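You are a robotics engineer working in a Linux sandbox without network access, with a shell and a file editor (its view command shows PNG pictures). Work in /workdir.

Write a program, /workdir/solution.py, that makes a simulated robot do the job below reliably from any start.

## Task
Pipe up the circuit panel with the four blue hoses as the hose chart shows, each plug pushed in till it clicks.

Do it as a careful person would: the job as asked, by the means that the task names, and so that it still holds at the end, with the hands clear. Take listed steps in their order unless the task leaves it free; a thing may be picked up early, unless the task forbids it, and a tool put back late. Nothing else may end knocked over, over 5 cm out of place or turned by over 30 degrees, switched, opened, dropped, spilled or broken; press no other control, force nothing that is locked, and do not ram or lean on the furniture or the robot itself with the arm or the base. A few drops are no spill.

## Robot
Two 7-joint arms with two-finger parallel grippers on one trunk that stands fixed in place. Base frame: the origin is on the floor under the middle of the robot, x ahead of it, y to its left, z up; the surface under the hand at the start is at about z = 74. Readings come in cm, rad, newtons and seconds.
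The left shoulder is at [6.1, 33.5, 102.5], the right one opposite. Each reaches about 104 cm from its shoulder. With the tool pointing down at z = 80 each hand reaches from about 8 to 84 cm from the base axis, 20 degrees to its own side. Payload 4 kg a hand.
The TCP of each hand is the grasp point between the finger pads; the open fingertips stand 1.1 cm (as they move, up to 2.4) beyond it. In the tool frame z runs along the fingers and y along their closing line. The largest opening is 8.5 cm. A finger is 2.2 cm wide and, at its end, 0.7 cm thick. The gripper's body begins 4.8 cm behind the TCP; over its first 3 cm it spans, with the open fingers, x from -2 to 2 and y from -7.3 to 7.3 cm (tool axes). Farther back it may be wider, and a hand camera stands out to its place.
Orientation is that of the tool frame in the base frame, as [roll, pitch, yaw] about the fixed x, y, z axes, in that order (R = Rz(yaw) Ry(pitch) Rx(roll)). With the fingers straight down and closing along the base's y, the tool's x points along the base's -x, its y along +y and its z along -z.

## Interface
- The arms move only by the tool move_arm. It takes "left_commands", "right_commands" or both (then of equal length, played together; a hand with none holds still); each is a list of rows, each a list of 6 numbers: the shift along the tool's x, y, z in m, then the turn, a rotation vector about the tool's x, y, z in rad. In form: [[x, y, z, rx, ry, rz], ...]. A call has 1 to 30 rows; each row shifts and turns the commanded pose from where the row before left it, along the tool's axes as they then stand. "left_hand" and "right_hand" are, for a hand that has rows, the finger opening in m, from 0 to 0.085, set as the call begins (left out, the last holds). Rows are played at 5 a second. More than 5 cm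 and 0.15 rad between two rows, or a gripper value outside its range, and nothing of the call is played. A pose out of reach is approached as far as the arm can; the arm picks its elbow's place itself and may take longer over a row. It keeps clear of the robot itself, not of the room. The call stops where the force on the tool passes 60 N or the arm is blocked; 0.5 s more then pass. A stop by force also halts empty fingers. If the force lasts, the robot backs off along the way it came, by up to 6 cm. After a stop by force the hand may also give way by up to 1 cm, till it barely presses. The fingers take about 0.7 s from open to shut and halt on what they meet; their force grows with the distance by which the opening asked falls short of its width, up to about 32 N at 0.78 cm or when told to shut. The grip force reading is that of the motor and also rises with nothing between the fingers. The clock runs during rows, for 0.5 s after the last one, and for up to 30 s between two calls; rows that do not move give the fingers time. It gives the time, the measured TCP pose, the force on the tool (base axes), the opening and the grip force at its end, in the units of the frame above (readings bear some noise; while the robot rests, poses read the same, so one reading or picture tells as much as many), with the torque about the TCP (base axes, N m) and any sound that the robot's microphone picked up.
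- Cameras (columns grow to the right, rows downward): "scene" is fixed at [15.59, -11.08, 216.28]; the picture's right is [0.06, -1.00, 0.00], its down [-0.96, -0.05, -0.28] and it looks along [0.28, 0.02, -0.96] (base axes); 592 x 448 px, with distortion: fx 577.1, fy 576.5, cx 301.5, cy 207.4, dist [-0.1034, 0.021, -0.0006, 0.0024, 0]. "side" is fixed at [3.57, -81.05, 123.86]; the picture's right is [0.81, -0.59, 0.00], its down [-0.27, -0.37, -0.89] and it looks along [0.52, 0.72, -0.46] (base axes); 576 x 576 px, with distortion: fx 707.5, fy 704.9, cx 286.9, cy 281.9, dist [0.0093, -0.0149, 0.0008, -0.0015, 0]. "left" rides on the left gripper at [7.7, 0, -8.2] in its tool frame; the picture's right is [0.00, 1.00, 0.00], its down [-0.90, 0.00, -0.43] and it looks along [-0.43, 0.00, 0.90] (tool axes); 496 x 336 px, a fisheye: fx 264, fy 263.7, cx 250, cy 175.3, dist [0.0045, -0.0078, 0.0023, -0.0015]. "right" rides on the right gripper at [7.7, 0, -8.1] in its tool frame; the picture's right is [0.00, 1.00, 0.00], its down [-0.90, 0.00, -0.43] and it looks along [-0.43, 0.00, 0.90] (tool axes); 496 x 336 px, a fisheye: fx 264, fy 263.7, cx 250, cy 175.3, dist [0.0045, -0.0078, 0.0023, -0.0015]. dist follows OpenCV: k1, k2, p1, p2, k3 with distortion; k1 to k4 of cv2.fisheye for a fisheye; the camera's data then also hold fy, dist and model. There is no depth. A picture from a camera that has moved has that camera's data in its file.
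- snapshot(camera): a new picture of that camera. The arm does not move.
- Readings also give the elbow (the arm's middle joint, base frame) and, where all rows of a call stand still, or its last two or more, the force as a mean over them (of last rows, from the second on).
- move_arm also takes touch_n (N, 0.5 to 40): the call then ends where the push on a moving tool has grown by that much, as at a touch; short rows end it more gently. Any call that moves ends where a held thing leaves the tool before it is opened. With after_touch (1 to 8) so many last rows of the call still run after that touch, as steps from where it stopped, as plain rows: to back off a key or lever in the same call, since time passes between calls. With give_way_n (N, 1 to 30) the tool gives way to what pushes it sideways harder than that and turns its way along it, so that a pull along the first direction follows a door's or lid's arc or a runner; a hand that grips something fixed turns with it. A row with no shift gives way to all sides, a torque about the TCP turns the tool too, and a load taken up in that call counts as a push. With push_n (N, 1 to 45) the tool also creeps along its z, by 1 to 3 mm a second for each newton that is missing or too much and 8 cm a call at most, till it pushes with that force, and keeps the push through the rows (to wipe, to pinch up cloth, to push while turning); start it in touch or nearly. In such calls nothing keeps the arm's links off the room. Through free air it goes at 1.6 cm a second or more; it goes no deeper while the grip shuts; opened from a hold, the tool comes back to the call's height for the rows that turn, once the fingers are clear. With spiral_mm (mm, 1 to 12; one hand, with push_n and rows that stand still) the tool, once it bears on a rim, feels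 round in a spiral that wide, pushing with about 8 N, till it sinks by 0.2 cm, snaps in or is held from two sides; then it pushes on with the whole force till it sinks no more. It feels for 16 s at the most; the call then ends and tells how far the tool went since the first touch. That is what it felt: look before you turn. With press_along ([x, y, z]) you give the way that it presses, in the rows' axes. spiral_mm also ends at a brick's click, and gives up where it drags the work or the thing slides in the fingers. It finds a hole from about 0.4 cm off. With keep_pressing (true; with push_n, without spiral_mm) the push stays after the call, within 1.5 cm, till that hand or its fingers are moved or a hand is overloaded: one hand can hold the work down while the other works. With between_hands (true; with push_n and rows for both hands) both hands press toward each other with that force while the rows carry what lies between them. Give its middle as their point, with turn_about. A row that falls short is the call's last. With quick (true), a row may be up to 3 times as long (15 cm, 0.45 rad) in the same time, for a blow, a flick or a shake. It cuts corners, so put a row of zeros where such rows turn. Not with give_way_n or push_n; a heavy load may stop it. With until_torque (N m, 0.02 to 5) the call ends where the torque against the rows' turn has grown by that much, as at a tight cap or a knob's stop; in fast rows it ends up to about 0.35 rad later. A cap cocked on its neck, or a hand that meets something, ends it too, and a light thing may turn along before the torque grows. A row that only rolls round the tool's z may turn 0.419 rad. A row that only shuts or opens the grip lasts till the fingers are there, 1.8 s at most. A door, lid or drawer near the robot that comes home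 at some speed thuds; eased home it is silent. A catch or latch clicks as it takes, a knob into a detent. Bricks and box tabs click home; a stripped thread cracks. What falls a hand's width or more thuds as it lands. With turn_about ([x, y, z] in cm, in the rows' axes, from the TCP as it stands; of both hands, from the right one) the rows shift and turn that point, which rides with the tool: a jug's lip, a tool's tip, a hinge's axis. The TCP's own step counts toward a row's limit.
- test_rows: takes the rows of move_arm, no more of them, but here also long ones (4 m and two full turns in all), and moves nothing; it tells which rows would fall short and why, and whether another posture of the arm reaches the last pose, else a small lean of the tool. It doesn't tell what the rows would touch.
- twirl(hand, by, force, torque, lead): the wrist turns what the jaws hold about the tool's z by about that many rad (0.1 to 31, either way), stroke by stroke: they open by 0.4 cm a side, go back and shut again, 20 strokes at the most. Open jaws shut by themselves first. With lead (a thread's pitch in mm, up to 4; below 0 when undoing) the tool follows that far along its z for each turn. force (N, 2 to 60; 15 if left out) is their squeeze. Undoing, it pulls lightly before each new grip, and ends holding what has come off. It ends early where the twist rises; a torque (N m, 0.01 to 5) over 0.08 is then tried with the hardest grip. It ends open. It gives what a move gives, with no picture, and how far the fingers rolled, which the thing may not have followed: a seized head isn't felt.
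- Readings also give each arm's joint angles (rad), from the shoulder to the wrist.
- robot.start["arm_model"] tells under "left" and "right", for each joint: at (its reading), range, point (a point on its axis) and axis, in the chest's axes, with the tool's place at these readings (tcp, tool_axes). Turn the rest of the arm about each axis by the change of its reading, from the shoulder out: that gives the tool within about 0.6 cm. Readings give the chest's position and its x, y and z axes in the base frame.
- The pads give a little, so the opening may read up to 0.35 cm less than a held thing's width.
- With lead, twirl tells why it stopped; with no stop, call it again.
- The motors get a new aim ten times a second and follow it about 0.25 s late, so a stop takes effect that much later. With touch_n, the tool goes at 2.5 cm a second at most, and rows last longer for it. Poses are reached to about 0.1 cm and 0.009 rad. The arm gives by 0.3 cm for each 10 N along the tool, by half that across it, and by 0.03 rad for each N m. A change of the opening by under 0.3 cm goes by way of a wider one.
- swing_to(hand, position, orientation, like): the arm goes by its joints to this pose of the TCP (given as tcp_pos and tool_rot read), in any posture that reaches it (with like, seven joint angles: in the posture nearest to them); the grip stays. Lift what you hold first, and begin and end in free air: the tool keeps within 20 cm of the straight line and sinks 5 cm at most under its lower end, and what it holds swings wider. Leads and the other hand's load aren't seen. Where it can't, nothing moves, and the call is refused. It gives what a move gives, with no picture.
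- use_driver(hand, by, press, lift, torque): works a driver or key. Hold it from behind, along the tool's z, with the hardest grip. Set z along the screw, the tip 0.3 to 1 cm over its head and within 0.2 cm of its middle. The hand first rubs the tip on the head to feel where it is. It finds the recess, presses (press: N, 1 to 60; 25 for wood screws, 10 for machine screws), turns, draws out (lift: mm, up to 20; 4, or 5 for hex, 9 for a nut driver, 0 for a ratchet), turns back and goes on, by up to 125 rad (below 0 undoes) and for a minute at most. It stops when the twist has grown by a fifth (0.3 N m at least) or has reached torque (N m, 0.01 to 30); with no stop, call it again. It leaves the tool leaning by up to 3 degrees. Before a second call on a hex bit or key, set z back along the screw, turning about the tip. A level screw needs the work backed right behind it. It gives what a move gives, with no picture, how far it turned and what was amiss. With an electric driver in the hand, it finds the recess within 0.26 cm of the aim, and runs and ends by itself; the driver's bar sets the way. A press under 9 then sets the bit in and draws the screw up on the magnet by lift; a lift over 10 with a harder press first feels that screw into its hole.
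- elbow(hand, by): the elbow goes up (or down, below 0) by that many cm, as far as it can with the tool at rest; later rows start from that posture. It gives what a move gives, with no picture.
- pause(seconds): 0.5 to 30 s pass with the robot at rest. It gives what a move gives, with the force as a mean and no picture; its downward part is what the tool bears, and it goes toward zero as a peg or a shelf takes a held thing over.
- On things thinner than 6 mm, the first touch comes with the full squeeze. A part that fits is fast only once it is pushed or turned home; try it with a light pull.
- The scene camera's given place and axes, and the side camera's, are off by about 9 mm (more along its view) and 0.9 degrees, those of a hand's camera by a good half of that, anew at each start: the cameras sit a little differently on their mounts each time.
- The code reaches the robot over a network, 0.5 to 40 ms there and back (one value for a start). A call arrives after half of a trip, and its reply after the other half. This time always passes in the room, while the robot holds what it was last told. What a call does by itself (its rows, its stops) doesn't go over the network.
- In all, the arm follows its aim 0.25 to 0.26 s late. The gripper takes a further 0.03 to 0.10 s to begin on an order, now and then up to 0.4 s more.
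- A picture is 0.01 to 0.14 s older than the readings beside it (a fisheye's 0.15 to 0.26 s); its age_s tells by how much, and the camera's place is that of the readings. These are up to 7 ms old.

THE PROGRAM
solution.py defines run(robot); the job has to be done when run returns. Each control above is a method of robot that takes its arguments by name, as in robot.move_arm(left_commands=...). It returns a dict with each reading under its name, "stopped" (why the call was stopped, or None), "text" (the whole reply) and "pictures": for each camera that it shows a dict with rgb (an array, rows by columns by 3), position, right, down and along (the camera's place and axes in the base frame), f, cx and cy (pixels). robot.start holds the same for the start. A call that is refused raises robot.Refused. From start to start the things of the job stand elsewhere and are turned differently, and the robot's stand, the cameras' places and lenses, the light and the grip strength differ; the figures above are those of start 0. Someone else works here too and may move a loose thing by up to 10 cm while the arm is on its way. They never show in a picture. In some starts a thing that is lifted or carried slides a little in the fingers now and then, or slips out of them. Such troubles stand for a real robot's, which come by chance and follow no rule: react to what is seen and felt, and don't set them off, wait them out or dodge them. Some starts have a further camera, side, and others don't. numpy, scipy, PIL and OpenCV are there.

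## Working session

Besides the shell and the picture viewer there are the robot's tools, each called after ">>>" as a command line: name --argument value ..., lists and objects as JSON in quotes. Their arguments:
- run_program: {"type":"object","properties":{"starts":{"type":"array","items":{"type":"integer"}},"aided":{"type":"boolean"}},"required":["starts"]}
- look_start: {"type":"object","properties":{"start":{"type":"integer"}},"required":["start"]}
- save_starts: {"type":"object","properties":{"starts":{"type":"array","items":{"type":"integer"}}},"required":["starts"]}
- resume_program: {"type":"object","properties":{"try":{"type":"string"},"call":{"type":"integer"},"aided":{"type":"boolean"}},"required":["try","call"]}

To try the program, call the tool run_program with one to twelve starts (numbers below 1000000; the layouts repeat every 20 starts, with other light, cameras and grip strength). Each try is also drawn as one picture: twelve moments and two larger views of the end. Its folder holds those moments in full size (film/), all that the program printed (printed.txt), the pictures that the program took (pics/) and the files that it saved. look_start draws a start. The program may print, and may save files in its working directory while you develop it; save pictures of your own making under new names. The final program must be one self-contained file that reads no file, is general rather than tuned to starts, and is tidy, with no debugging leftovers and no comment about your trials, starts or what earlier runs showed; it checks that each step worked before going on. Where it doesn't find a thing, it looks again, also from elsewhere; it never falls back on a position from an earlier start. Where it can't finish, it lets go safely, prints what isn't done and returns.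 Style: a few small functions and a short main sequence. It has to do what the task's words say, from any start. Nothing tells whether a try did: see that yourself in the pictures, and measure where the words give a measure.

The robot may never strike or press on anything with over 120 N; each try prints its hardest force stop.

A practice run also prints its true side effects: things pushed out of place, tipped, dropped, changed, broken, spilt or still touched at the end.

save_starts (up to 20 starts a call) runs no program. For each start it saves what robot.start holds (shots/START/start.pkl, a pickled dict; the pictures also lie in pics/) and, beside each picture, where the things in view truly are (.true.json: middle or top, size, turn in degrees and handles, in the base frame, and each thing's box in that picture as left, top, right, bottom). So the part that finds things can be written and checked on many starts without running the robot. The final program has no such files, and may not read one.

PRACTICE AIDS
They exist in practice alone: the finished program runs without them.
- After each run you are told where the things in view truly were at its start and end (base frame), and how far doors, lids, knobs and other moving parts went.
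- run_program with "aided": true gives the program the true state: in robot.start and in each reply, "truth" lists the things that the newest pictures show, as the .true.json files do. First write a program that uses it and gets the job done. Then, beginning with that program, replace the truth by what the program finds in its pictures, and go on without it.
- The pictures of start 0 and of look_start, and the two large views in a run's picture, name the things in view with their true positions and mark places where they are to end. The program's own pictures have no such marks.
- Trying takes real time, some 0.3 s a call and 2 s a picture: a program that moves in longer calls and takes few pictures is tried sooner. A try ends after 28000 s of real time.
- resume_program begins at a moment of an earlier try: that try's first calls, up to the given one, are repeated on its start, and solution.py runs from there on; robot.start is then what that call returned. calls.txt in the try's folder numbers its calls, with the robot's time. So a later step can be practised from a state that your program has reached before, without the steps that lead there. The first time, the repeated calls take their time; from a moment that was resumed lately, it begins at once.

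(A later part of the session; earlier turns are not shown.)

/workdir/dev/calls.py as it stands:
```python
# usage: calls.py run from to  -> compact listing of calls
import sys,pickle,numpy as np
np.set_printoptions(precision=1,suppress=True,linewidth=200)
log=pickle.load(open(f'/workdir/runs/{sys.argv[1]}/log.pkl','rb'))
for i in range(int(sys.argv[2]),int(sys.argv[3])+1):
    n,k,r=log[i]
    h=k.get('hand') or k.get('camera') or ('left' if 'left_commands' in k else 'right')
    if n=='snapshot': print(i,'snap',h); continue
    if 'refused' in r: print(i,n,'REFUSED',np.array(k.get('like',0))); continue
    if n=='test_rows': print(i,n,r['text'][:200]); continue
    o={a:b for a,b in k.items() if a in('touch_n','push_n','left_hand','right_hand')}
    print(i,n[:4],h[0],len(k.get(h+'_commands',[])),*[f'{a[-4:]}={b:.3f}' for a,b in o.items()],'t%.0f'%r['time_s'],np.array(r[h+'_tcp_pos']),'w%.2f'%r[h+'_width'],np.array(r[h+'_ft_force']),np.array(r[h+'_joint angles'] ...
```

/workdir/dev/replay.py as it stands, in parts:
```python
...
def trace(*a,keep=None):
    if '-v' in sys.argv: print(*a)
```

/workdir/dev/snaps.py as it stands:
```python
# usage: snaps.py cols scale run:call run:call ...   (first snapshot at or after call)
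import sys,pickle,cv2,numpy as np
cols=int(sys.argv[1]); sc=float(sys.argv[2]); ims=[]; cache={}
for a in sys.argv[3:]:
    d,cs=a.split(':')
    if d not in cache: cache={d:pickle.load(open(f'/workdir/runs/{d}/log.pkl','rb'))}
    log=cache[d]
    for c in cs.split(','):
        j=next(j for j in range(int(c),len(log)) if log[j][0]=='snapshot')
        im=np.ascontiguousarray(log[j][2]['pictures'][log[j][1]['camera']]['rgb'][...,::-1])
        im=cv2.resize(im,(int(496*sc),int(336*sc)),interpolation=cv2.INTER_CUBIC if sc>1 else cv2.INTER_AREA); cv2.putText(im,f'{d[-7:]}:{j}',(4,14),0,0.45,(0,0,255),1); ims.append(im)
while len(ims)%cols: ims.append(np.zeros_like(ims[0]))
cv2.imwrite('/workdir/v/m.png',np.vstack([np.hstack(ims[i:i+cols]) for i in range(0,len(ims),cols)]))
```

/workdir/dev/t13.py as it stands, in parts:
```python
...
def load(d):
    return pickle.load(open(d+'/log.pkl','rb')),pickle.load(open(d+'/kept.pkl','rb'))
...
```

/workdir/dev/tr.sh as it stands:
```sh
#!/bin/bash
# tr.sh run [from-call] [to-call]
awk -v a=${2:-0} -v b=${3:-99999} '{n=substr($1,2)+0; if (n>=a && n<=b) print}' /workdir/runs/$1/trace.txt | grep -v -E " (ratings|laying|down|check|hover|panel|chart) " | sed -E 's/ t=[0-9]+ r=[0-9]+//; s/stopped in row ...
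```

>>> run_program --starts '[22,25,32,34,35,38,39,23,24,26]'

```text
start 22: the program ran to its end; ended at 612 s after 230 calls; force stops 0; side effects: none; picture: runs/010_start22/film.png
truly, at the start (base frame, cm): air hose middle [54.8, 42.4, 74.3]; hose plug middle [42.5, 46.9, 74.6], turned -100.0 degrees; hose plug middle [41.7, 42.2, 74.6], turned -100.0 degrees; air hose middle [34.2, 28.5, 74.3]; hose plug middle [27.5, 24.2, 74.6], turned -116.0 degrees; hose plug middle [25.4, 19.9, 74.6], turned -116.0 degrees; air hose middle [52.5, -35.2, 74.3]; hose plug middle [42.6, -26.5, 74.7], turned -121.0 degrees; hose plug middle [40.1, -30.6, 74.6], turned -121.0 degrees; air hose middle [36.4, -23.4, 74.9]; hose plug middle [23.8, -23.8, 74.6], turned -79.0 degrees; hose plug middle [24.7, -28.5, 74.6], turned -79.0 degrees; hose chart middle [72.8, -1.4, 87.3], turned -102.0 degrees
truly, at the end (base frame, cm): air hose middle [44.7, 9.1, 81.3]; hose plug middle [37.1, 3.2, 81.0], turned 141.0 degrees; hose plug middle [48.1, 6.5, 82.0], turned -46.0 degrees; air hose middle [47.2, 17.5, 82.5]; hose plug middle [47.8, 18.5, 81.5], turned 179.0 degrees; hose plug middle [37.1, 8.2, 81.0], turned 164.0 degrees; air hose middle [47.6, -15.1, 81.6]; hose plug middle [37.1, -15.8, 80.4], turned -112.0 degrees; hose plug middle [48.1, -6.5, 82.0], turned -110.0 degrees; air hose middle [41.7, -5.2, 81.9]; hose plug middle [37.1, -1.8, 81.0], turned -141.0 degrees; hose plug middle [37.1, -9.8, 80.4], turned -174.0 degrees; orange t-shirt middle [45.2, -75.9, 78.0]
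FRONT to OUT is done.
B to IN is done.
AIR to P is done.
REAR to A is done.
sim 612 real 839 cpu 86

start 25: the program ran to its end; ended at 740 s after 288 calls; force stops 0; side effects: none; picture: runs/010_start25/film.png
truly, at the start (base frame, cm): air hose middle [39.0, 39.3, 74.3]; hose plug middle [28.1, 46.7, 74.6], turned -114.0 degrees; hose plug middle [26.2, 42.3, 74.6], turned -114.0 degrees; air hose middle [32.4, 27.5, 74.3]; hose plug middle [24.1, 19.8, 74.6], turned -62.0 degrees; hose plug middle [26.4, 15.5, 74.6], turned -62.0 degrees; air hose middle [53.6, -24.8, 74.3]; hose plug middle [40.6, -26.4, 74.6], turned -72.0 degrees; hose plug middle [42.0, -30.9, 74.6], turned -72.0 degrees; air hose middle [45.1, -36.0, 74.3]; hose plug middle [32.1, -34.3, 74.6], turned -87.0 degrees; hose plug middle [32.4, -39.1, 74.6], turned -87.0 degrees; hose chart middle [71.6, -3.8, 87.3], turned -72.0 degrees
truly, at the end (base frame, cm): air hose middle [44.6, 9.1, 81.2]; hose plug middle [37.1, 3.2, 81.0], turned 142.0 degrees; hose plug middle [48.1, 6.5, 82.0], turned -44.0 degrees; air hose middle [43.7, 14.0, 81.7]; hose plug middle [47.8, 18.5, 81.4], turned 176.0 degrees; hose plug middle [37.1, 8.2, 81.0], turned -5.0 degrees; air hose middle [48.1, -14.8, 81.5]; hose plug middle [48.1, -6.5, 82.0], turned -113.0 degrees; hose plug middle [37.1, -15.8, 80.4], turned 39.0 degrees; air hose middle [40.8, -2.9, 80.3]; hose plug middle [37.1, -1.8, 81.0], turned -65.0 degrees; hose plug middle [37.1, -9.8, 80.4], turned -117.0 degrees; orange t-shirt middle [45.2, -75.9, 78.0]
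truly, parts that move: light switch rocker turns from -7 (shut) to 7 (open) degrees: 7 at the start, 7 to 7 on the way, 7 at the end
REAR to A is done.
AIR to P is done.
B to IN is done.
FRONT to OUT is done.
sim 740 real 934 cpu 95

start 32: the program ran to its end; ended at 117 s after 36 calls; force stops 0; side effects: none; picture: runs/010_start32/film.png
truly, at the start (base frame, cm): air hose middle [48.1, 58.0, 74.3]; hose plug middle [35.3, 54.7, 74.6], turned -65.0 degrees; hose plug middle [37.3, 50.4, 74.6], turned -65.0 degrees; air hose middle [41.1, 36.8, 74.3]; hose plug middle [30.6, 35.3, 74.6], turned -103.0 degrees; hose plug middle [29.4, 30.6, 74.6], turned -103.0 degrees; air hose middle [61.0, -22.9, 74.3]; hose plug middle [49.5, -16.5, 74.6], turned -108.0 degrees; hose plug middle [48.0, -21.1, 74.6], turned -108.0 degrees; air hose middle [50.9, -27.3, 74.3]; hose plug middle [37.4, -27.0, 74.6], turned -60.0 degrees; hose plug middle [39.9, -31.2, 74.6], turned -60.0 degrees; hose chart middle [79.4, 13.2, 87.3], turned -79.0 degrees
truly, at the end (base frame, cm): air hose middle [48.1, 58.0, 74.3]; hose plug middle [35.3, 54.7, 74.6], turned -65.0 degrees; hose plug middle [37.3, 50.4, 74.6], turned -65.0 degrees; air hose middle [41.1, 36.8, 74.3]; hose plug middle [30.6, 35.3, 74.6], turned -103.0 degrees; hose plug middle [29.4, 30.6, 74.6], turned -103.0 degrees; air hose middle [61.0, -22.9, 74.3]; hose plug middle [49.5, -16.5, 74.6], turned -108.0 degrees; hose plug middle [48.0, -21.1, 74.6], turned -108.0 degrees; air hose middle [50.9, -27.3, 74.3]; hose plug middle [37.4, -27.0, 74.6], turned -60.0 degrees; hose plug middle [39.9, -31.2, 74.6], turned -60.0 degrees; orange t-shirt middle [50.2, -65.9, 78.0]
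Stopped: the ports are not seen well enough.
No hose is plugged in.
sim 117 real 124 cpu 13

start 34: the program ran to its end; ended at 100 s after 36 calls; force stops 0; side effects: none; picture: runs/010_start34/film.png
truly, at the start (base frame, cm): air hose middle [40.8, 33.5, 74.3]; hose plug middle [28.3, 37.8, 74.6], turned -99.0 degrees; hose plug middle [27.6, 33.1, 74.6], turned -99.0 degrees; air hose middle [31.0, 21.8, 74.3]; hose plug middle [27.3, 15.6, 74.6], turned -101.0 degrees; hose plug middle [26.3, 10.9, 74.6], turned -101.0 degrees; air hose middle [37.9, -28.4, 74.3]; hose plug middle [24.4, -28.8, 74.6], turned -68.0 degrees; hose plug middle [26.2, -33.3, 74.6], turned -68.0 degrees; air hose middle [42.1, -54.6, 74.3]; hose plug middle [33.3, -44.8, 74.6], turned -127.0 degrees; hose plug middle [30.4, -48.7, 74.6], turned -127.0 degrees; hose chart middle [72.7, -7.5, 87.3], turned -84.0 degrees; light switch rocker middle [88.5, 37.0, 114.3], turned to 7.0 degrees (shut -7.0, open 7.0)
truly, at the end (base frame, cm): air hose middle [40.8, 33.5, 74.3]; hose plug middle [28.3, 37.8, 74.6], turned -99.0 degrees; hose plug middle [27.6, 33.1, 74.6], turned -99.0 degrees; air hose middle [31.0, 21.8, 74.3]; hose plug middle [27.3, 15.6, 74.6], turned -101.0 degrees; hose plug middle [26.3, 10.9, 74.6], turned -101.0 degrees; air hose middle [37.9, -28.4, 74.3]; hose plug middle [24.4, -28.8, 74.6], turned -68.0 degrees; hose plug middle [26.2, -33.3, 74.6], turned -68.0 degrees; air hose middle [42.1, -54.6, 74.3]; hose plug middle [33.3, -44.8, 74.6], turned -127.0 degrees; hose plug middle [30.4, -48.7, 74.6], turned -127.0 degrees
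truly, parts that move: light switch rocker turns from -7 (shut) to 7 (open) degrees: 7 at the start, 7 to 7 on the way, 7 at the end
Stopped: the ports are not seen well enough.
No hose is plugged in.
sim 100 real 115 cpu 10

start 35: the program ran to its end; ended at 597 s after 231 calls; force stops 0; side effects: none; picture: runs/010_start35/film.png
truly, at the start (base frame, cm): air hose middle [46.1, 45.7, 74.3]; hose plug middle [34.2, 40.1, 74.6], turned -54.0 degrees; hose plug middle [37.0, 36.2, 74.6], turned -54.0 degrees; air hose middle [49.5, 27.2, 74.3]; hose plug middle [36.7, 30.0, 74.6], turned -92.0 degrees; hose plug middle [36.5, 25.2, 74.6], turned -92.0 degrees; air hose middle [51.2, -28.7, 74.9]; hose plug middle [38.1, -28.4, 74.6], turned -79.0 degrees; hose plug middle [39.1, -33.1, 74.6], turned -79.0 degrees; air hose middle [45.6, -34.9, 74.3]; hose plug middle [33.5, -40.0, 74.6], turned -57.0 degrees; hose plug middle [36.1, -44.0, 74.6], turned -57.0 degrees
truly, at the end (base frame, cm): air hose middle [44.4, 8.2, 82.0]; hose plug middle [52.8, 13.5, 81.4], turned -27.0 degrees; hose plug middle [42.1, 3.2, 81.0], turned -83.0 degrees; air hose middle [42.7, -3.4, 83.7]; hose plug middle [53.1, 1.5, 82.0], turned -43.0 degrees; hose plug middle [42.1, -1.8, 81.0], turned -157.0 degrees; air hose middle [52.4, -20.2, 81.0]; hose plug middle [42.1, -20.8, 80.4], turned -128.0 degrees; hose plug middle [53.1, -11.5, 82.0], turned -118.0 degrees; air hose middle [46.2, -8.1, 80.3]; hose plug middle [42.1, -6.8, 81.0], turned -82.0 degrees; hose plug middle [42.1, -14.8, 80.4], turned -135.0 degrees
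FRONT to OUT is done.
B to IN is done.
REAR to A is done.
AIR to P is done.
sim 597 real 800 cpu 75

start 38: the program ran to its end; ended at 738 s after 267 calls; force stops 0; side effects: none; picture: runs/010_start38/film.png
truly, at the start (base frame, cm): air hose middle [54.9, 38.3, 74.3]; hose plug middle [42.0, 40.5, 74.6], turned -89.0 degrees; hose plug middle [42.0, 35.7, 74.6], turned -89.0 degrees; air hose middle [47.3, 29.7, 74.3]; hose plug middle [34.5, 32.7, 74.6], turned -93.0 degrees; hose plug middle [34.3, 27.9, 74.6], turned -93.0 degrees; air hose middle [38.5, -17.2, 76.2]; hose plug middle [26.0, -17.5, 74.6], turned -76.0 degrees; hose plug middle [27.1, -22.2, 74.6], turned -76.0 degrees; air hose middle [38.5, -27.4, 74.3]; hose plug middle [25.4, -28.3, 74.6], turned -75.0 degrees; hose plug middle [26.6, -33.0, 74.6], turned -75.0 degrees; hose chart middle [68.5, -0.1, 87.3], turned -101.0 degrees; light switch rocker middle [88.6, 42.0, 114.3], turned to 7.0 degrees (shut -7.0, open 7.0)
truly, at the end (base frame, cm): air hose middle [39.0, 13.9, 81.0]; hose plug middle [47.8, 18.5, 81.4], turned -29.0 degrees; hose plug middle [37.1, 8.3, 81.1], turned -83.0 degrees; air hose middle [41.3, 2.4, 82.3]; hose plug middle [37.1, 3.2, 81.0], turned 165.0 degrees; hose plug middle [48.1, 6.5, 82.0], turned -7.0 degrees; air hose middle [44.6, -8.7, 81.3]; hose plug middle [48.1, -6.5, 82.0], turned 141.0 degrees; hose plug middle [37.1, -15.8, 80.5], turned -21.0 degrees; air hose middle [41.0, -3.6, 80.1]; hose plug middle [37.1, -1.9, 81.1], turned -97.0 degrees; hose plug middle [37.1, -9.8, 80.4], turned -159.0 degrees; orange t-shirt middle [45.2, -75.9, 78.0]
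truly, parts that move: light switch rocker turns from -7 (shut) to 7 (open) degrees: 7 at the start, 7 to 7 on the way, 7 at the end
FRONT to OUT is done.
B to IN is done.
REAR to A is done.
AIR to P is done.
sim 738 real 961 cpu 106

start 39: the program ran to its end; ended at 1223 s after 415 calls; force stops 0; side effects: none; picture: runs/010_start39/film.png
truly, at the start (base frame, cm): air hose middle [55.0, 44.9, 74.3]; hose plug middle [43.7, 51.7, 74.6], turned -111.0 degrees; hose plug middle [42.0, 47.2, 74.6], turned -111.0 degrees; air hose middle [45.3, 41.3, 74.3]; hose plug middle [32.0, 43.6, 74.6], turned -69.0 degrees; hose plug middle [33.8, 39.1, 74.6], turned -69.0 degrees; air hose middle [47.5, -23.5, 74.3]; hose plug middle [36.7, -16.1, 74.6], turned -114.0 degrees; hose plug middle [34.7, -20.5, 74.6], turned -115.0 degrees; air hose middle [40.2, -19.8, 74.4]; hose plug middle [30.2, -12.1, 74.6], turned -114.0 degrees; hose plug middle [27.1, -16.0, 74.6], turned -113.0 degrees; hose chart middle [69.8, 1.8, 87.3], turned -100.0 degrees
truly, at the end (base frame, cm): air hose middle [42.7, 25.7, 80.9]; hose plug middle [37.1, 18.2, 81.0], turned 113.0 degrees; hose plug middle [47.8, 28.5, 81.4], turned -35.0 degrees; air hose middle [46.6, 18.3, 81.4]; hose plug middle [48.1, 16.5, 82.1], turned -9.0 degrees; hose plug middle [37.1, 13.2, 81.0], turned -22.0 degrees; air hose middle [42.5, -6.2, 81.1]; hose plug middle [37.1, -5.8, 80.5], turned 119.0 degrees; hose plug middle [48.1, 3.5, 82.1], turned -9.0 degrees; air hose middle [34.5, 9.0, 79.9]; hose plug middle [37.1, 8.2, 81.0], turned 158.0 degrees; hose plug middle [37.1, 0.2, 80.4], turned 12.0 degrees; orange t-shirt middle [45.2, -65.9, 78.0]; shirt basket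 middle [45.0, -65.5, 76.5], turned -90.0 degrees
FRONT to OUT is done.
B to IN is done.
REAR to A is done.
AIR to P is done.
sim 1223 real 1652 cpu 164

start 23: the program ran to its end; ended at 768 s after 286 calls; force stops 0; side effects: none; picture: runs/010_start23/film.png
truly, at the start (base frame, cm): air hose middle [56.2, 31.4, 74.3]; hose plug middle [45.4, 38.8, 74.6], turned -114.0 degrees; hose plug middle [43.4, 34.4, 74.6], turned -113.0 degrees; air hose middle [42.8, 21.5, 74.3]; hose plug middle [31.1, 23.2, 74.6], turned -107.0 degrees; hose plug middle [29.7, 18.6, 74.6], turned -107.0 degrees; air hose middle [46.6, -28.0, 74.3]; hose plug middle [33.2, -27.3, 74.6], turned -74.0 degrees; hose plug middle [34.4, -31.9, 74.6], turned -74.0 degrees; air hose middle [45.2, -45.3, 74.3]; hose plug middle [32.9, -40.6, 74.6], turned -100.0 degrees; hose plug middle [32.1, -45.4, 74.6], turned -100.0 degrees; hose chart middle [75.9, -4.3, 87.3], turned -98.0 degrees
truly, at the end (base frame, cm): air hose middle [43.5, -2.1, 83.8]; hose plug middle [53.1, 1.5, 82.0], turned -64.0 degrees; hose plug middle [42.1, -1.8, 81.0], turned -158.0 degrees; air hose middle [49.0, 9.4, 81.8]; hose plug middle [52.8, 13.5, 81.4], turned -171.0 degrees; hose plug middle [42.1, 3.2, 81.0], turned 8.0 degrees; air hose middle [35.3, -12.7, 82.1]; hose plug middle [42.1, -6.8, 81.0], turned 8.0 degrees; hose plug middle [42.1, -14.8, 80.4], turned -165.0 degrees; air hose middle [52.9, -20.2, 81.7]; hose plug middle [42.1, -20.8, 80.4], turned -126.0 degrees; hose plug middle [53.1, -11.5, 82.0], turned -132.0 degrees
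truly, parts that move: light switch rocker turns from -7 (shut) to 7 (open) degrees: 7 at the start, 7 to 7 on the way, 7 at the end
B to IN is done.
FRONT to OUT is done.
REAR to A is done.
AIR to P is done.
sim 768 real 953 cpu 80

start 24: the program ran to its end; ended at 596 s after 230 calls; force stops 0; side effects: none; picture: runs/010_start24/film.png
truly, at the start (base frame, cm): air hose middle [49.4, 43.9, 74.3]; hose plug middle [36.5, 46.6, 74.6], turned -91.0 degrees; hose plug middle [36.4, 41.8, 74.6], turned -91.0 degrees; air hose middle [50.7, 32.6, 74.3]; hose plug middle [38.2, 36.5, 74.6], turned -97.0 degrees; hose plug middle [37.6, 31.7, 74.6], turned -97.0 degrees; air hose middle [49.6, -24.5, 74.3]; hose plug middle [36.7, -27.9, 74.6], turned -58.0 degrees; hose plug middle [39.2, -32.0, 74.7], turned -58.0 degrees; air hose middle [35.8, -32.9, 74.3]; hose plug middle [25.3, -24.4, 74.6], turned -98.0 degrees; hose plug middle [24.6, -29.1, 74.6], turned -98.0 degrees; hose chart middle [75.4, -0.6, 87.3], turned -92.0 degrees
truly, at the end (base frame, cm): air hose middle [44.6, 9.0, 81.2]; hose plug middle [37.1, 3.2, 81.0], turned 139.0 degrees; hose plug middle [48.1, 6.5, 82.0], turned -49.0 degrees; air hose middle [47.7, 9.1, 87.4]; hose plug middle [47.8, 18.5, 81.4], turned -44.0 degrees; hose plug middle [37.1, 8.2, 81.0], turned -84.0 degrees; air hose middle [41.2, -3.0, 80.3]; hose plug middle [37.1, -1.8, 81.0], turned -103.0 degrees; hose plug middle [37.1, -9.8, 80.4], turned -133.0 degrees; air hose middle [39.8, -12.4, 82.6]; hose plug middle [37.1, -15.8, 80.4], turned 23.0 degrees; hose plug middle [48.1, -6.5, 82.0], turned -131.0 degrees; orange t-shirt middle [45.2, -75.9, 78.0]
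truly, parts that move: light switch rocker turns from -7 (shut) to 7 (open) degrees: 7 at the start, 7 to 7 on the way, 7 at the end
B to IN is done.
REAR to A is done.
FRONT to OUT is done.
AIR to P is done.
sim 596 real 801 cpu 81

start 26: the program ran to its end; ended at 598 s after 230 calls; force stops 0; side effects: none; picture: runs/010_start26/film.png
truly, at the start (base frame, cm): air hose middle [55.3, 45.4, 74.3]; hose plug middle [42.2, 46.4, 74.6], turned -84.0 degrees; hose plug middle [42.7, 41.6, 74.6], turned -84.0 degrees; air hose middle [54.0, 29.4, 74.3]; hose plug middle [41.7, 32.2, 74.6], turned -101.0 degrees; hose plug middle [40.7, 27.5, 74.6], turned -101.0 degrees; air hose middle [47.2, -34.7, 74.3]; hose plug middle [37.5, -25.8, 74.6], turned -122.0 degrees; hose plug middle [35.0, -29.8, 74.6], turned -122.0 degrees; air hose middle [44.4, -47.8, 74.3]; hose plug middle [34.0, -39.8, 74.6], turned -117.0 degrees; hose plug middle [31.9, -44.1, 74.6], turned -117.0 degrees; hose chart middle [68.6, -6.0, 87.3], turned -82.0 degrees
truly, at the end (base frame, cm): air hose middle [39.5, 19.0, 87.1]; hose plug middle [47.8, 18.5, 81.4], turned -26.0 degrees; hose plug middle [37.1, 8.3, 81.0], turned -83.0 degrees; air hose middle [38.4, 3.1, 83.1]; hose plug middle [48.1, 6.5, 82.0], turned -44.0 degrees; hose plug middle [37.1, 3.2, 81.0], turned -172.0 degrees; air hose middle [44.8, -4.5, 81.7]; hose plug middle [37.1, -1.8, 81.0], turned -98.0 degrees; hose plug middle [37.1, -9.8, 80.4], turned -139.0 degrees; air hose middle [47.6, -15.2, 81.7]; hose plug middle [37.1, -15.8, 80.4], turned -112.0 degrees; hose plug middle [48.1, -6.5, 82.0], turned -144.0 degrees; orange t-shirt middle [45.2, -75.9, 78.0]
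truly, parts that move: light switch rocker turns from -7 (shut) to 7 (open) degrees: 7 at the start, 7 to 7 on the way, 7 at the end
B to IN is done.
FRONT to OUT is done.
REAR to A is done.
AIR to P is done.
sim 598 real 816 cpu 83
```

```bash
cd /workdir; ls runs/010_start32; grep -E "panel|REFUSED|>" runs/010_start32/trace.txt runs/010_start34/trace.txt | cut -c1-200; grep -h " panel " runs/010_start{22,23,24,25,26,35,38,39}/trace.txt | cut -c1-130; python dev/snaps.py 4 0.75 010_start32:2,4,6,8,11,13,15,17 010_start34:2,4,6,8,11,13,15,17
```

```text
calls.txt
film
film.png
kept.pkl
log.pkl
pics
printed.txt
solution.py
trace.txt
runs/010_start32/trace.txt:#9 t=20 r=25 panel [42.02 13.2  73.99  0.81] [25] [ 0.3  -0.33  0.02  0.    0.01 -0.02]
runs/010_start32/trace.txt:#18 t=47 r=53 panel [42.17 13.33 74.07 -1.32] [11 26] [ 0.27  0.39 -0.26  0.01 -0.    0.02]
runs/010_start32/trace.txt:#26 t=78 r=85 panel [42.17 13.27 74.06 -0.73] [10 48] [ 0.25  0.34 -0.29  0.01 -0.    0.01]
runs/010_start32/trace.txt:#34 t=106 r=116 panel [42.16 13.22 74.03 -0.12] [10 65] [ 0.19  0.29 -0.27  0.    0.    0.  ]
runs/010_start34/trace.txt:#9 t=21 r=25 panel [37.09 -1.98 74.17  0.84] [30] [ 0.17  0.12  0.27  0.    0.01 -0.01]
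runs/010_start34/trace.txt:#18 t=46 r=54 panel [37.11 -1.68 74.08 -0.38] [13 35] [ 0.15  0.12 -0.4   0.   -0.    0.01]
runs/010_start34/trace.txt:#26 t=68 r=81 panel [37.12 -1.7  74.08 -0.36] [13 62] [ 0.14  0.08 -0.42 -0.   -0.    0.01]
runs/010_start34/trace.txt:#34 t=90 r=107 panel [37.12 -1.73 74.09 -0.05] [13 84] [ 0.08  0.11 -0.43  0.    0.    0.  ]
#9 t=22 r=28 panel [37.13  3.26 73.98  0.  ] [30] [-0.26  0.09 -0.13 -0.01 -0.   -0.01]
#18 t=49 r=57 panel [37.05  3.24 74.02  0.03] [25 34] [ 0.04 -0.3   0.34 -0.   -0.01 -0.  ]
#9 t=23 r=26 panel [42.19 -1.83 73.92  0.07] [29] [ 0.42  0.53 -0.58  0.    0.01 -0.01]
#18 t=49 r=55 panel [42.09 -1.79 74.09  0.15] [25 34] [ 0.08 -0.18 -0.05  0.    0.01  0.01]
#9 t=22 r=26 panel [37.14  3.18 73.95  0.63] [33] [ 0.26 -0.07 -0.05  0.   -0.   -0.01]
#18 t=49 r=55 panel [37.12  3.21 74.    0.34] [32 21] [-0.33  0.13 -0.52 -0.01  0.   -0.02]
#9 t=21 r=26 panel [37.15  3.15 73.98  0.27] [29] [-0.3  -0.19  0.42 -0.    0.02  0.01]
#18 t=48 r=57 panel [37.07  3.19 74.04 -0.05] [17 34] [-0.6   0.35 -0.28  0.    0.01 -0.  ]
#9 t=22 r=26 panel [37.12  3.13 74.08  0.35] [32] [ 0.76  0.11 -0.02  0.01  0.01 -0.01]
#18 t=48 r=55 panel [37.14  3.28 74.01  0.01] [16 35] [-0.24  0.2  -0.62 -0.    0.01  0.  ]
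#9 t=23 r=28 panel [42.07 -1.87 74.    0.18] [30] [ 0.16 -0.62  0.59  0.   -0.01 -0.  ]
#18 t=48 r=57 panel [42.1  -1.86 74.08  0.52] [29 24] [-0.16  0.47 -0.27 -0.01 -0.01 -0.01]
#9 t=22 r=27 panel [37.15  3.15 73.92 -0.05] [29] [ 0.37 -0.43  0.96 -0.   -0.   -0.01]
#18 t=48 r=57 panel [37.12  3.21 73.98 -0.06] [26 27] [ 0.36 -0.32  1.   -0.    0.01  0.  ]
#9 t=32 r=33 panel [37.14 13.12 73.99  0.69] [34] [ 0.09  0.26  0.76 -0.   -0.   -0.01]
#18 t=65 r=68 panel [37.13 13.18 74.05  0.53] [26 24] [-0.32  0.47  1.62  0.    0.01 -0.01]
```

View /workdir/v/m.png

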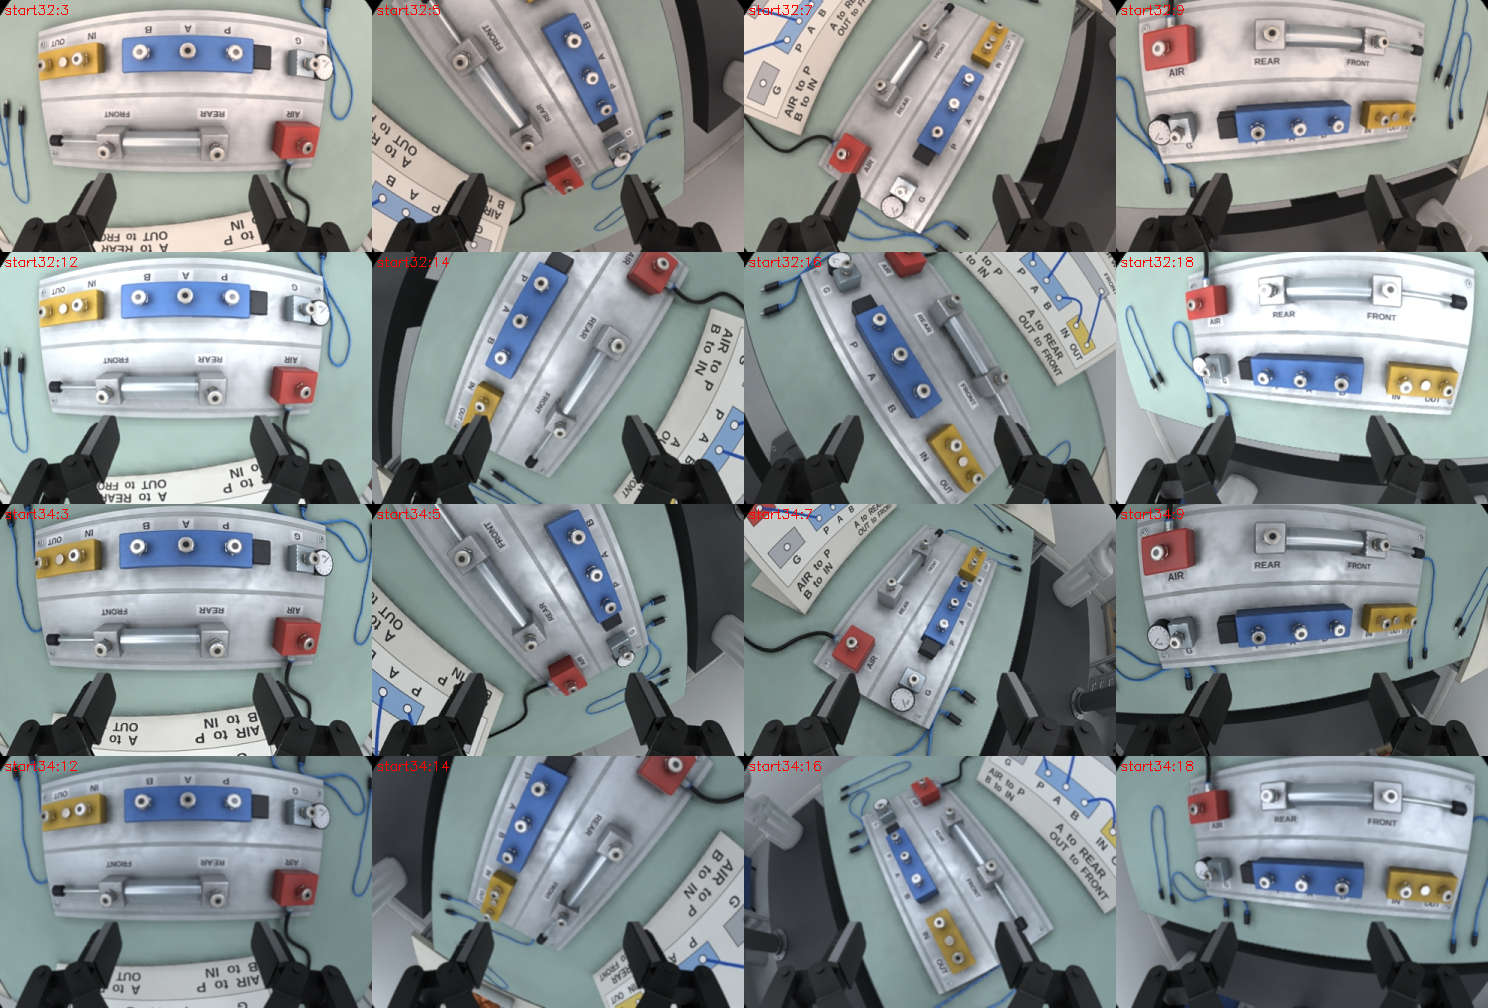

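```bash
cd /workdir; cat > dev/sum.sh <<'E'
#!/bin/bash
# sum.sh glob : unusual events of runs
for d in /workdir/runs/$1; do echo "== $(basename $d) $(grep -c ' survey ' $d/trace.txt) surveys"; grep -E "TROUBLE|REFUSED|not accepted|lay out|put back|leant|pop|thud|Traceback|blocked|passed|out of reach|pushed.*\[\]" $d/trace.txt | sed -E 's/ t=[0-9]+ r=[0-9]+//; s/stopped in row [0-9]+ \([a-z ]+\)://; s/; the commanded.*//; s/\.0*([] ])/\1/g; s/ +/ /g' | cut -c1-${W:-130}; done
E
chmod +x dev/sum.sh; dev/sum.sh '010*'; python - <<'E'
import re,glob,numpy as np
np.set_printoptions(precision=2,suppress=True,linewidth=200)
for d in sorted(glob.glob('/workdir/runs/010*/trace.txt')):
    L=[re.search(r'pushed \[([^\]]*)\] (\[.*\]) ([\d.]+)',l) for l in open(d) if ' pushed ' in l]
    if L: print(d[-17:-10],'xy',np.array([np.hypot(*np.array(m[1].split(),float)[:2]) for m in L]),'t',[round(float(m[3])) for m in L])
E
```

```text
== 010_start22 9 surveys
== 010_start23 12 surveys
#56 lay out right 4.75 [ 1.49 -37.5 0.55 -69.03 0 ] [ 9.68 -32.77 0.65 296 0 ] False
#104 > move_arm the held thing left the tool
#104 TROUBLE the plug was lost or caught on the way
#243 lay out left 1.24 [ 4.22 37.87 0.65 129.8 0 ] [11.6 42.31 0.65 88 0 ] True
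== 010_start24 9 surveys
== 010_start25 12 surveys
#36 TROUBLE the plug was lost or caught on the way
#54 > move_arm the held thing left the tool
#54 TROUBLE the plug was lost or caught on the way
#222 swing_to REFUSED it found no way there; nothing moved
#224 swing_to REFUSED it found no way there; nothing moved
#224 not accepted left [-2.18 0.37 -1.74 1.19 -0.08 1.72 0.99]
#225 swing_to REFUSED it found no way there; nothing moved
#246 lay out left 1.14 [ 5 37.39 1.01 130.47 1.93] [ 4.18 41.49 0.65 104 0 ] True
== 010_start26 9 surveys
== 010_start32 0 surveys
== 010_start34 0 surveys
== 010_start35 9 surveys
== 010_start38 11 surveys
#106 lay out right 1.82 [ 5.38 -42.65 0.88 278.93 -17.6 ] [ 4.67 -45.59 0.65 280 0 ] True
#125 lay out right 3.76 [ 1.48 -42.22 0.64 -46.74 0 ] [ 6.89 -40.28 0.65 288 0 ] False
== 010_start39 17 surveys
#37 swing_to REFUSED it found no way there; nothing moved
#37 not accepted right [-1.94 0.61 -2.57 1.4 0.38 1.85 0.05]
#38 swing_to REFUSED it found no way there; nothing moved
#38 not accepted right [-1.77 0.65 -2.46 1.33 0.39 1.91 0.28]
#39 swing_to REFUSED it found no way there; nothing moved
#99 pushed [ 0.05 -0.32 0.1 ] [] 7.8
#102 TROUBLE the plug has turned too far
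#103 put back [ -8.5 -33.05 0.65 160 0 ]
#116 lay out right 2.01 [ 13.26 -41.19 0.65 311.91 0 ] [ -1.16 -41.75 0.65 272 0 ] True
#162 lay out right 3.3 [ 11.62 -25.82 0.65 320.93 0 ] [ 12.17 -40.58 0.65 272 0 ] True
#181 lay out right 2.36 [ 12.12 -35.37 0.65 344.7 0 ] [ 12.17 -40.58 0.65 272 0 ] True
#209 TROUBLE the plug sits askew in the fingers
#210 put back [ 8.16 -37.44 0.65 264 0 ]
#232 TROUBLE the plug sits askew in the fingers
#232 put back None
#244 lay out right 7.22 [ 1.54 -17.66 6.2 138.02 0 ] [ 0.09 -28.65 0.65 200 0 ] False
#249 TROUBLE the fingers missed
#261 lay out left 7.93 [ 5.75 -20.93 1.8 155.72 0 ] [ 3.35 -28.75 0.65 248 0 ] False
#292 pushed [ 0.98 -0.07 -1.69] [] 9.8
start22 xy [0.13 0.14 0.15 0.18 0.21 0.19 0.04 0.13] t [5, 5, 10, 5, 5, 4, 5, 5]
start23 xy [0.17 0.12 0.19 0.12 0.2  0.18 0.31 0.33] t [5, 4, 5, 5, 4, 5, 4, 16]
start24 xy [0.18 0.13 0.04 0.13 0.18 0.13 0.16 0.17] t [7, 5, 6, 4, 5, 5, 6, 5]
start25 xy [0.2  0.1  0.2  0.17 0.09 0.13 0.1  0.11] t [4, 4, 4, 4, 4, 4, 4, 4]
start26 xy [0.09 0.14 0.06 0.04 0.11 0.04 0.13 0.05] t [6, 4, 5, 6, 4, 4, 4, 6]
start35 xy [0.23 0.14 0.11 0.13 0.17 0.26 0.2  0.19] t [6, 4, 4, 4, 4, 4, 6, 4]
start38 xy [0.08 0.12 0.06 0.06 0.14 0.06 0.17 0.29] t [4, 4, 4, 4, 4, 4, 4, 4]
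start39 xy [0.14 0.09 0.32 0.22 0.98 0.18 0.1  0.18 0.31 0.17] t [4, 4, 8, 5, 10, 7, 4, 6, 5, 5]
```

```bash
cd /workdir; W=150 dev/tr.sh 010_start39 27 305 | grep -v -E " width |REFUSED|not acc"; python dev/snaps.py 3 1 010_start39:96,102,113,160,178,209,232,241,289
```

```text
#27 survey right 0 [-6,-25,157,0]0 [-9,-29,157,0]0 [0,-29,157,0]2 [-2,-34,156,0]2
#29 lift 2.01 [ -9.49 -29.37 0.65 157.35 0. ] 38
#42 lay IN [ -3.12 -43.83 0.65 264. 0. ] 6.47 285.0 top 225 [-2.13 0.5 -2.35 1.33 0.15 1.84 0.62]
#46 held -0.02 -1.36 0.74 1.27
#49 pushed [-0.11 -0.08 -0.07] ['heard: snap'] 4.2
#58 survey right 1 [0,-30,159,0]0 [-2,-34,156,0]0 [-5,-41,276,0]IN
#60 second right 2.57 270.0 38 [ 0.14 0.07 -0.39 2.04 0.29 1.16 1.02]
#69 held -0.18 2.38 0.78 1.21
#72 pushed [-0.08 -0.03 -0.21] ['heard: snap'] 3.9
#81 survey right 2 [0,-30,160,0]0 [-2,-34,156,0]0
#83 lift 2.06 [ 0.09 -29.57 0.65 159.81 0. ] 38
#92 lay FRONT [ 12.17 -40.58 0.65 272. 0. ] 3.52 135.0 top 135 [ 1.01 0.13 0.67 1.05 0.27 1.81 -1.05]
#96 held 0.04 -0.7 0.71 1.26
#99 pushed [ 0.05 -0.32 0.1 ] [] 7.8
#102 held 0.17 10.88 0.8 1.26
#102 TROUBLE the plug has turned too far
#103 put back [ -8.5 -33.05 0.65 160. 0. ]
#105 > move_arm the force on the tool changed by as much as was asked
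#114 survey right 2 [13,-41,312,0]0 [-9,-33,156,-36]0
#116 lay out right 2.01 [ 13.26 -41.19 0.65 311.91 0. ] [ -1.16 -41.75 0.65 272. 0. ] True
#124 > move_arm the force on the tool changed by as much as was asked
#133 survey right 2 [-1,-46,270,0]0 [-12,-33,284,0]0
#135 lift 1.64 [ -1.17 -46.47 0.65 270.03 0. ] 38
#144 lay FRONT [ 12.17 -40.58 0.65 272. 0. ] 5.19 240.0 top 240 [-0.99 0.31 -1.03 0.93 -0.07 1.85 1.03]
#148 held 0.08 -2.03 0.75 1.19
#151 pushed [-0.15 -0.16 -0.13] ['heard: snap'] 5.2
#160 survey right 3 [12,-26,321,0]FRONT
#162 lay out right 3.3 [ 11.62 -25.82 0.65 320.93 0. ] [ 12.17 -40.58 0.65 272. 0. ] True
#179 survey right 3 [12,-35,345,0]FRONT
#181 lay out right 2.36 [ 12.12 -35.37 0.65 344.7 0. ] [ 12.17 -40.58 0.65 272. 0. ] True
#189 > move_arm the force on the tool changed by as much as was asked
#198 survey right 3 [13,-35,334,0]FRONT
#200 second right 4.47 300.0 38 [ 1.15 0.37 1.01 1.81 -0.19 0.92 2.59]
#209 held 0.61 4.31 0.34 1.28
#209 TROUBLE the plug sits askew in the fingers
#210 put back [ 8.16 -37.44 0.65 264. 0. ]
#221 survey right 3 [10,-34,318,0]FRONT
#223 second right 3.47 270.0 30 [-0.37 0.91 -1.69 1.76 1.12 1.69 1. ]
#232 held -0.49 -11.04 0.18 1.2
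#232 TROUBLE the plug sits askew in the fingers
#232 put back None
#233 > move_arm the force on the tool changed by as much as was asked
#242 survey right 3 [-5,-18,244,13]FRONT [-3,26,201,0]1
#244 lay out right 7.22 [ 1.54 -17.66 6.2 138.02 0. ] [ 0.09 -28.65 0.65 200. 0. ] False
#249 TROUBLE the fingers missed
#259 survey left 3 [-5,-19,244,0]FRONT [-3,26,203,0]1 [5,34,160,0]2 [-5,30,201,0]1 [6,35,223,28]2
#261 lay out left 7.93 [ 5.75 -20.93 1.8 155.72 0. ] [ 3.35 -28.75 0.65 248. 0. ] False
#278 survey right 3 [1,-32,227,0]FRONT
#280 second right 5.28 270.0 30 [-0.09 0.53 -0.93 1.61 0.42 1.49 -0.09]
#289 held -0.85 -19.89 0.56 1.28
#292 pushed [ 0.98 -0.07 -1.69] [] 9.8
#295 held 0.08 4.41 0.82 1.21
#303 pushed [-0.18 -0.01 -0.4 ] ['heard: snap'] 6.9
```

View /workdir/v/m.png

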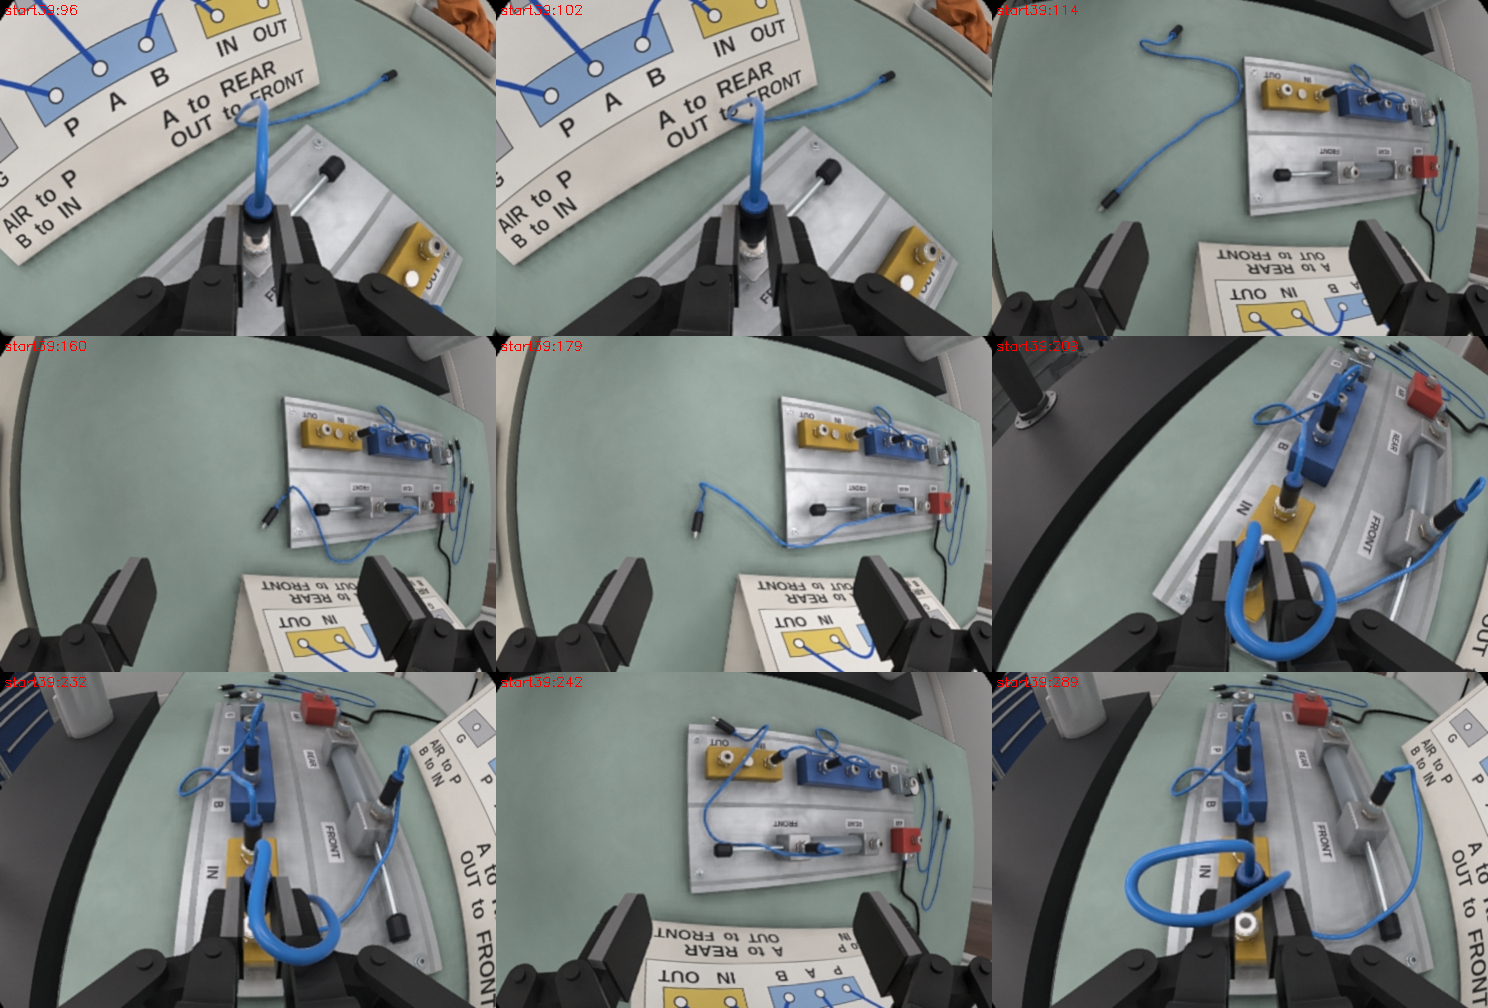

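```bash
cd /workdir; python dev/calls.py 010_start25 32 37 | cut -c1-110;  python dev/calls.py 010_start25 50 55| cut -c1-110; python dev/calls.py 010_start23 99 106| cut -c1-110; grep -E " (survey|lift|check|down|second) " runs/010_start25/trace.txt | head -12 | cut -c1-170;  W=150 dev/tr.sh 010_start23 50 125 | grep -E "survey|second|lift|lay"; python - <<'E'
import pickle
for d,i in (('010_start25',36),('010_start25',54),('010_start23',104),('009_start9',36)):
    log=pickle.load(open(f'/workdir/runs/{d}/log.pkl','rb')); print(log[i][2]['stopped'][:70], [l for l in log[i][2]['text'].splitlines() if 'heard' in l], log[i-1][2]['right_grip_force'])
E
```

```text
32 move r 5 ch_n=10.000 t88 [ 43.7 -30.4  78.6] w2.44 [-0.4  0.1  0.6]   
33 move r 5 ch_n=8.000 t90 [ 43.6 -30.6  76.7] w2.44 [0.  0.7 0.2]   
34 move r 1 hand=0.012 t91 [ 43.7 -30.4  76.7] w1.30 [ 0.  -0.1 -0.2]   
35 move r 1 hand=0.005 t92 [ 43.7 -30.5  76.7] w1.27 [ 0.5 -0.4 -0.1]   
36 move r 19 t94 [ 44.4 -29.5  92.9] w0.36 [ 0.5 -1.7  0.8]  ng left the tool; the commanded pose is now the m
37 move r 1 hand=0.024 t95 [ 44.4 -29.5  92.8] w2.36 [-1.1 -0.6 -0.4]   
50 move r 5 ch_n=10.000 t135 [ 42.2 -25.9  78.6] w2.37 [ 0.2  0.1 -0.3]   
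51 move r 5 ch_n=8.000 t136 [ 42.2 -25.9  76.6] w2.37 [-0.1 -0.5 -0.2]   
52 move r 1 hand=0.012 t137 [ 42.2 -25.9  76.6] w1.29 [0.2 0.8 0.5]   
53 move r 1 hand=0.005 t138 [ 42.2 -25.9  76.6] w1.29 [-0.1 -0.2 -0.1]   
54 move r 19 t141 [ 44.5 -25.9 101.6] w0.48 [ 0.7 -0.5  0.3]  ng left the tool; the commanded pose is now the 
55 move r 1 hand=0.085 t142 [ 44.5 -25.8 101.5] w8.51 [ 0.4 -0.4  0. ]   
99 snap right
100 move r 5 ch_n=10.000 t270 [ 34.7 -41.1  78.6] w2.43 [0.6 0.2 0. ]   
101 move r 5 ch_n=8.000 t273 [ 34.8 -40.8  76.8] w2.43 [ 0.5 -0.5  0.1]   
102 move r 1 hand=0.012 t274 [ 34.8 -40.8  76.8] w1.28 [0.1 0.  0.2]   
103 move r 1 hand=0.005 t275 [ 34.8 -40.8  76.8] w1.28 [-0.4  0.3  0. ]   
104 move r 19 t277 [ 36.8 -41.5  94.5] w0.36 [-0.6  0.2  1. ]  ng left the tool; the commanded pose is now the
105 move r 1 hand=0.024 t278 [ 36.8 -41.5  94.3] w2.37 [-0.6  0.7  0. ]   
106 move r 9 t281 [ 36.7 -41.4 112.3] w2.37 [ 0.3 -0.7  0. ]   
#27 t=71 r=92 survey right 0 [-5, -37, 183, 0]0 [-4, -42, 183, 0]0 [5, -34, 198, 0]2 [4, -30, 197, 0]2 [-10, 13, 209, 0]4 [-13, 17, 210, 0]4
#29 t=83 r=102 lift 1.75 [  5.23 -34.06   0.65 197.69   0.  ] 38
#31 t=85 r=105 check [ 0.12  0.04  0.   -1.02  0.  ] 1.05
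#33 t=90 r=109 down [ 0.01 -0.09  0.04] [0.  0.7 0.2]
#45 t=117 r=139 survey right 0 [5, -33, 189, 0]0 [-5, -38, 183, 0]1 [4, -30, 198, 0]0 [-4, -42, 183, 0]1 [-10, 12, 208, 0]4 [-13, 17, 208, 0]4
#47 t=130 r=148 lift 1.76 [  3.85 -29.52   0.65 198.01   0.  ] 38
#49 t=131 r=151 check [ 0.05  0.09  0.   -1.34  0.  ] 1.08
#51 t=136 r=154 down [-0.03 -0.04 -0.05] [-0.1 -0.5 -0.2]
#61 t=162 r=185 survey right 0 [5, -30, 214, 0]0 [-5, -38, 183, 0]1 [5, -33, 206, 0]0 [-4, -42, 183, 0]1 [-10, 12, 209, 0]4 [-13, 16, 208, 0]4
#63 t=174 r=194 lift 2.1 [ -4.37 -42.35   0.65 183.43   0.  ] 38
#65 t=175 r=197 check [ 0.04  0.03  0.   -0.52  0.  ] 1.12
#67 t=180 r=200 down [ 0.06 -0.07 -0.04] [-0.4  0.1  1. ]
#54 survey right 1 [-9,-39,170,0]0 [-10,-44,170,0]0 [3,-46,282,0]IN
#56 lay out right 4.75 [ 1.49 -37.5 0.55 -69.03 0. ] [ 9.68 -32.77 0.65 296. 0. ] False
#72 survey right 1 [13,-40,299,0]IN [-9,-39,169,0]1 [-10,-44,172,0]1
#74 second right 1.88 300.0 38 [-0.72 0.71 -1.23 1.56 0.94 1.38 1.45]
#95 survey right 2 [-9,-39,170,0]0 [-9,-44,172,0]0
#97 lift 1.93 [ -8.67 -38.86 0.65 169.92 0. ] 38
#113 survey right 2 [-10,-39,173,0]0 [-10,-44,172,0]0
#115 lift 1.31 [ -9.52 -43.59 0.65 171.64 0. ] 38
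#124 lay FRONT [ 12.11 -40.65 0.65 272. 0. ] 2.39 135.0 top 135 [ 0.41 0.15 0.52 1.02 0.17 1.69 -0.65]
stopped in row 8 (right hand): the held thing left the tool; the comma [] 27.0
stopped in row 11 (right hand): the held thing left the tool; the comm ['heard: thud'] 28.3
stopped in row 8 (right hand): the held thing left the tool; the comma ['heard: thud'] 21.7
stopped in row 8 (right hand): the held thing left the tool; the comma [] 21.1
```

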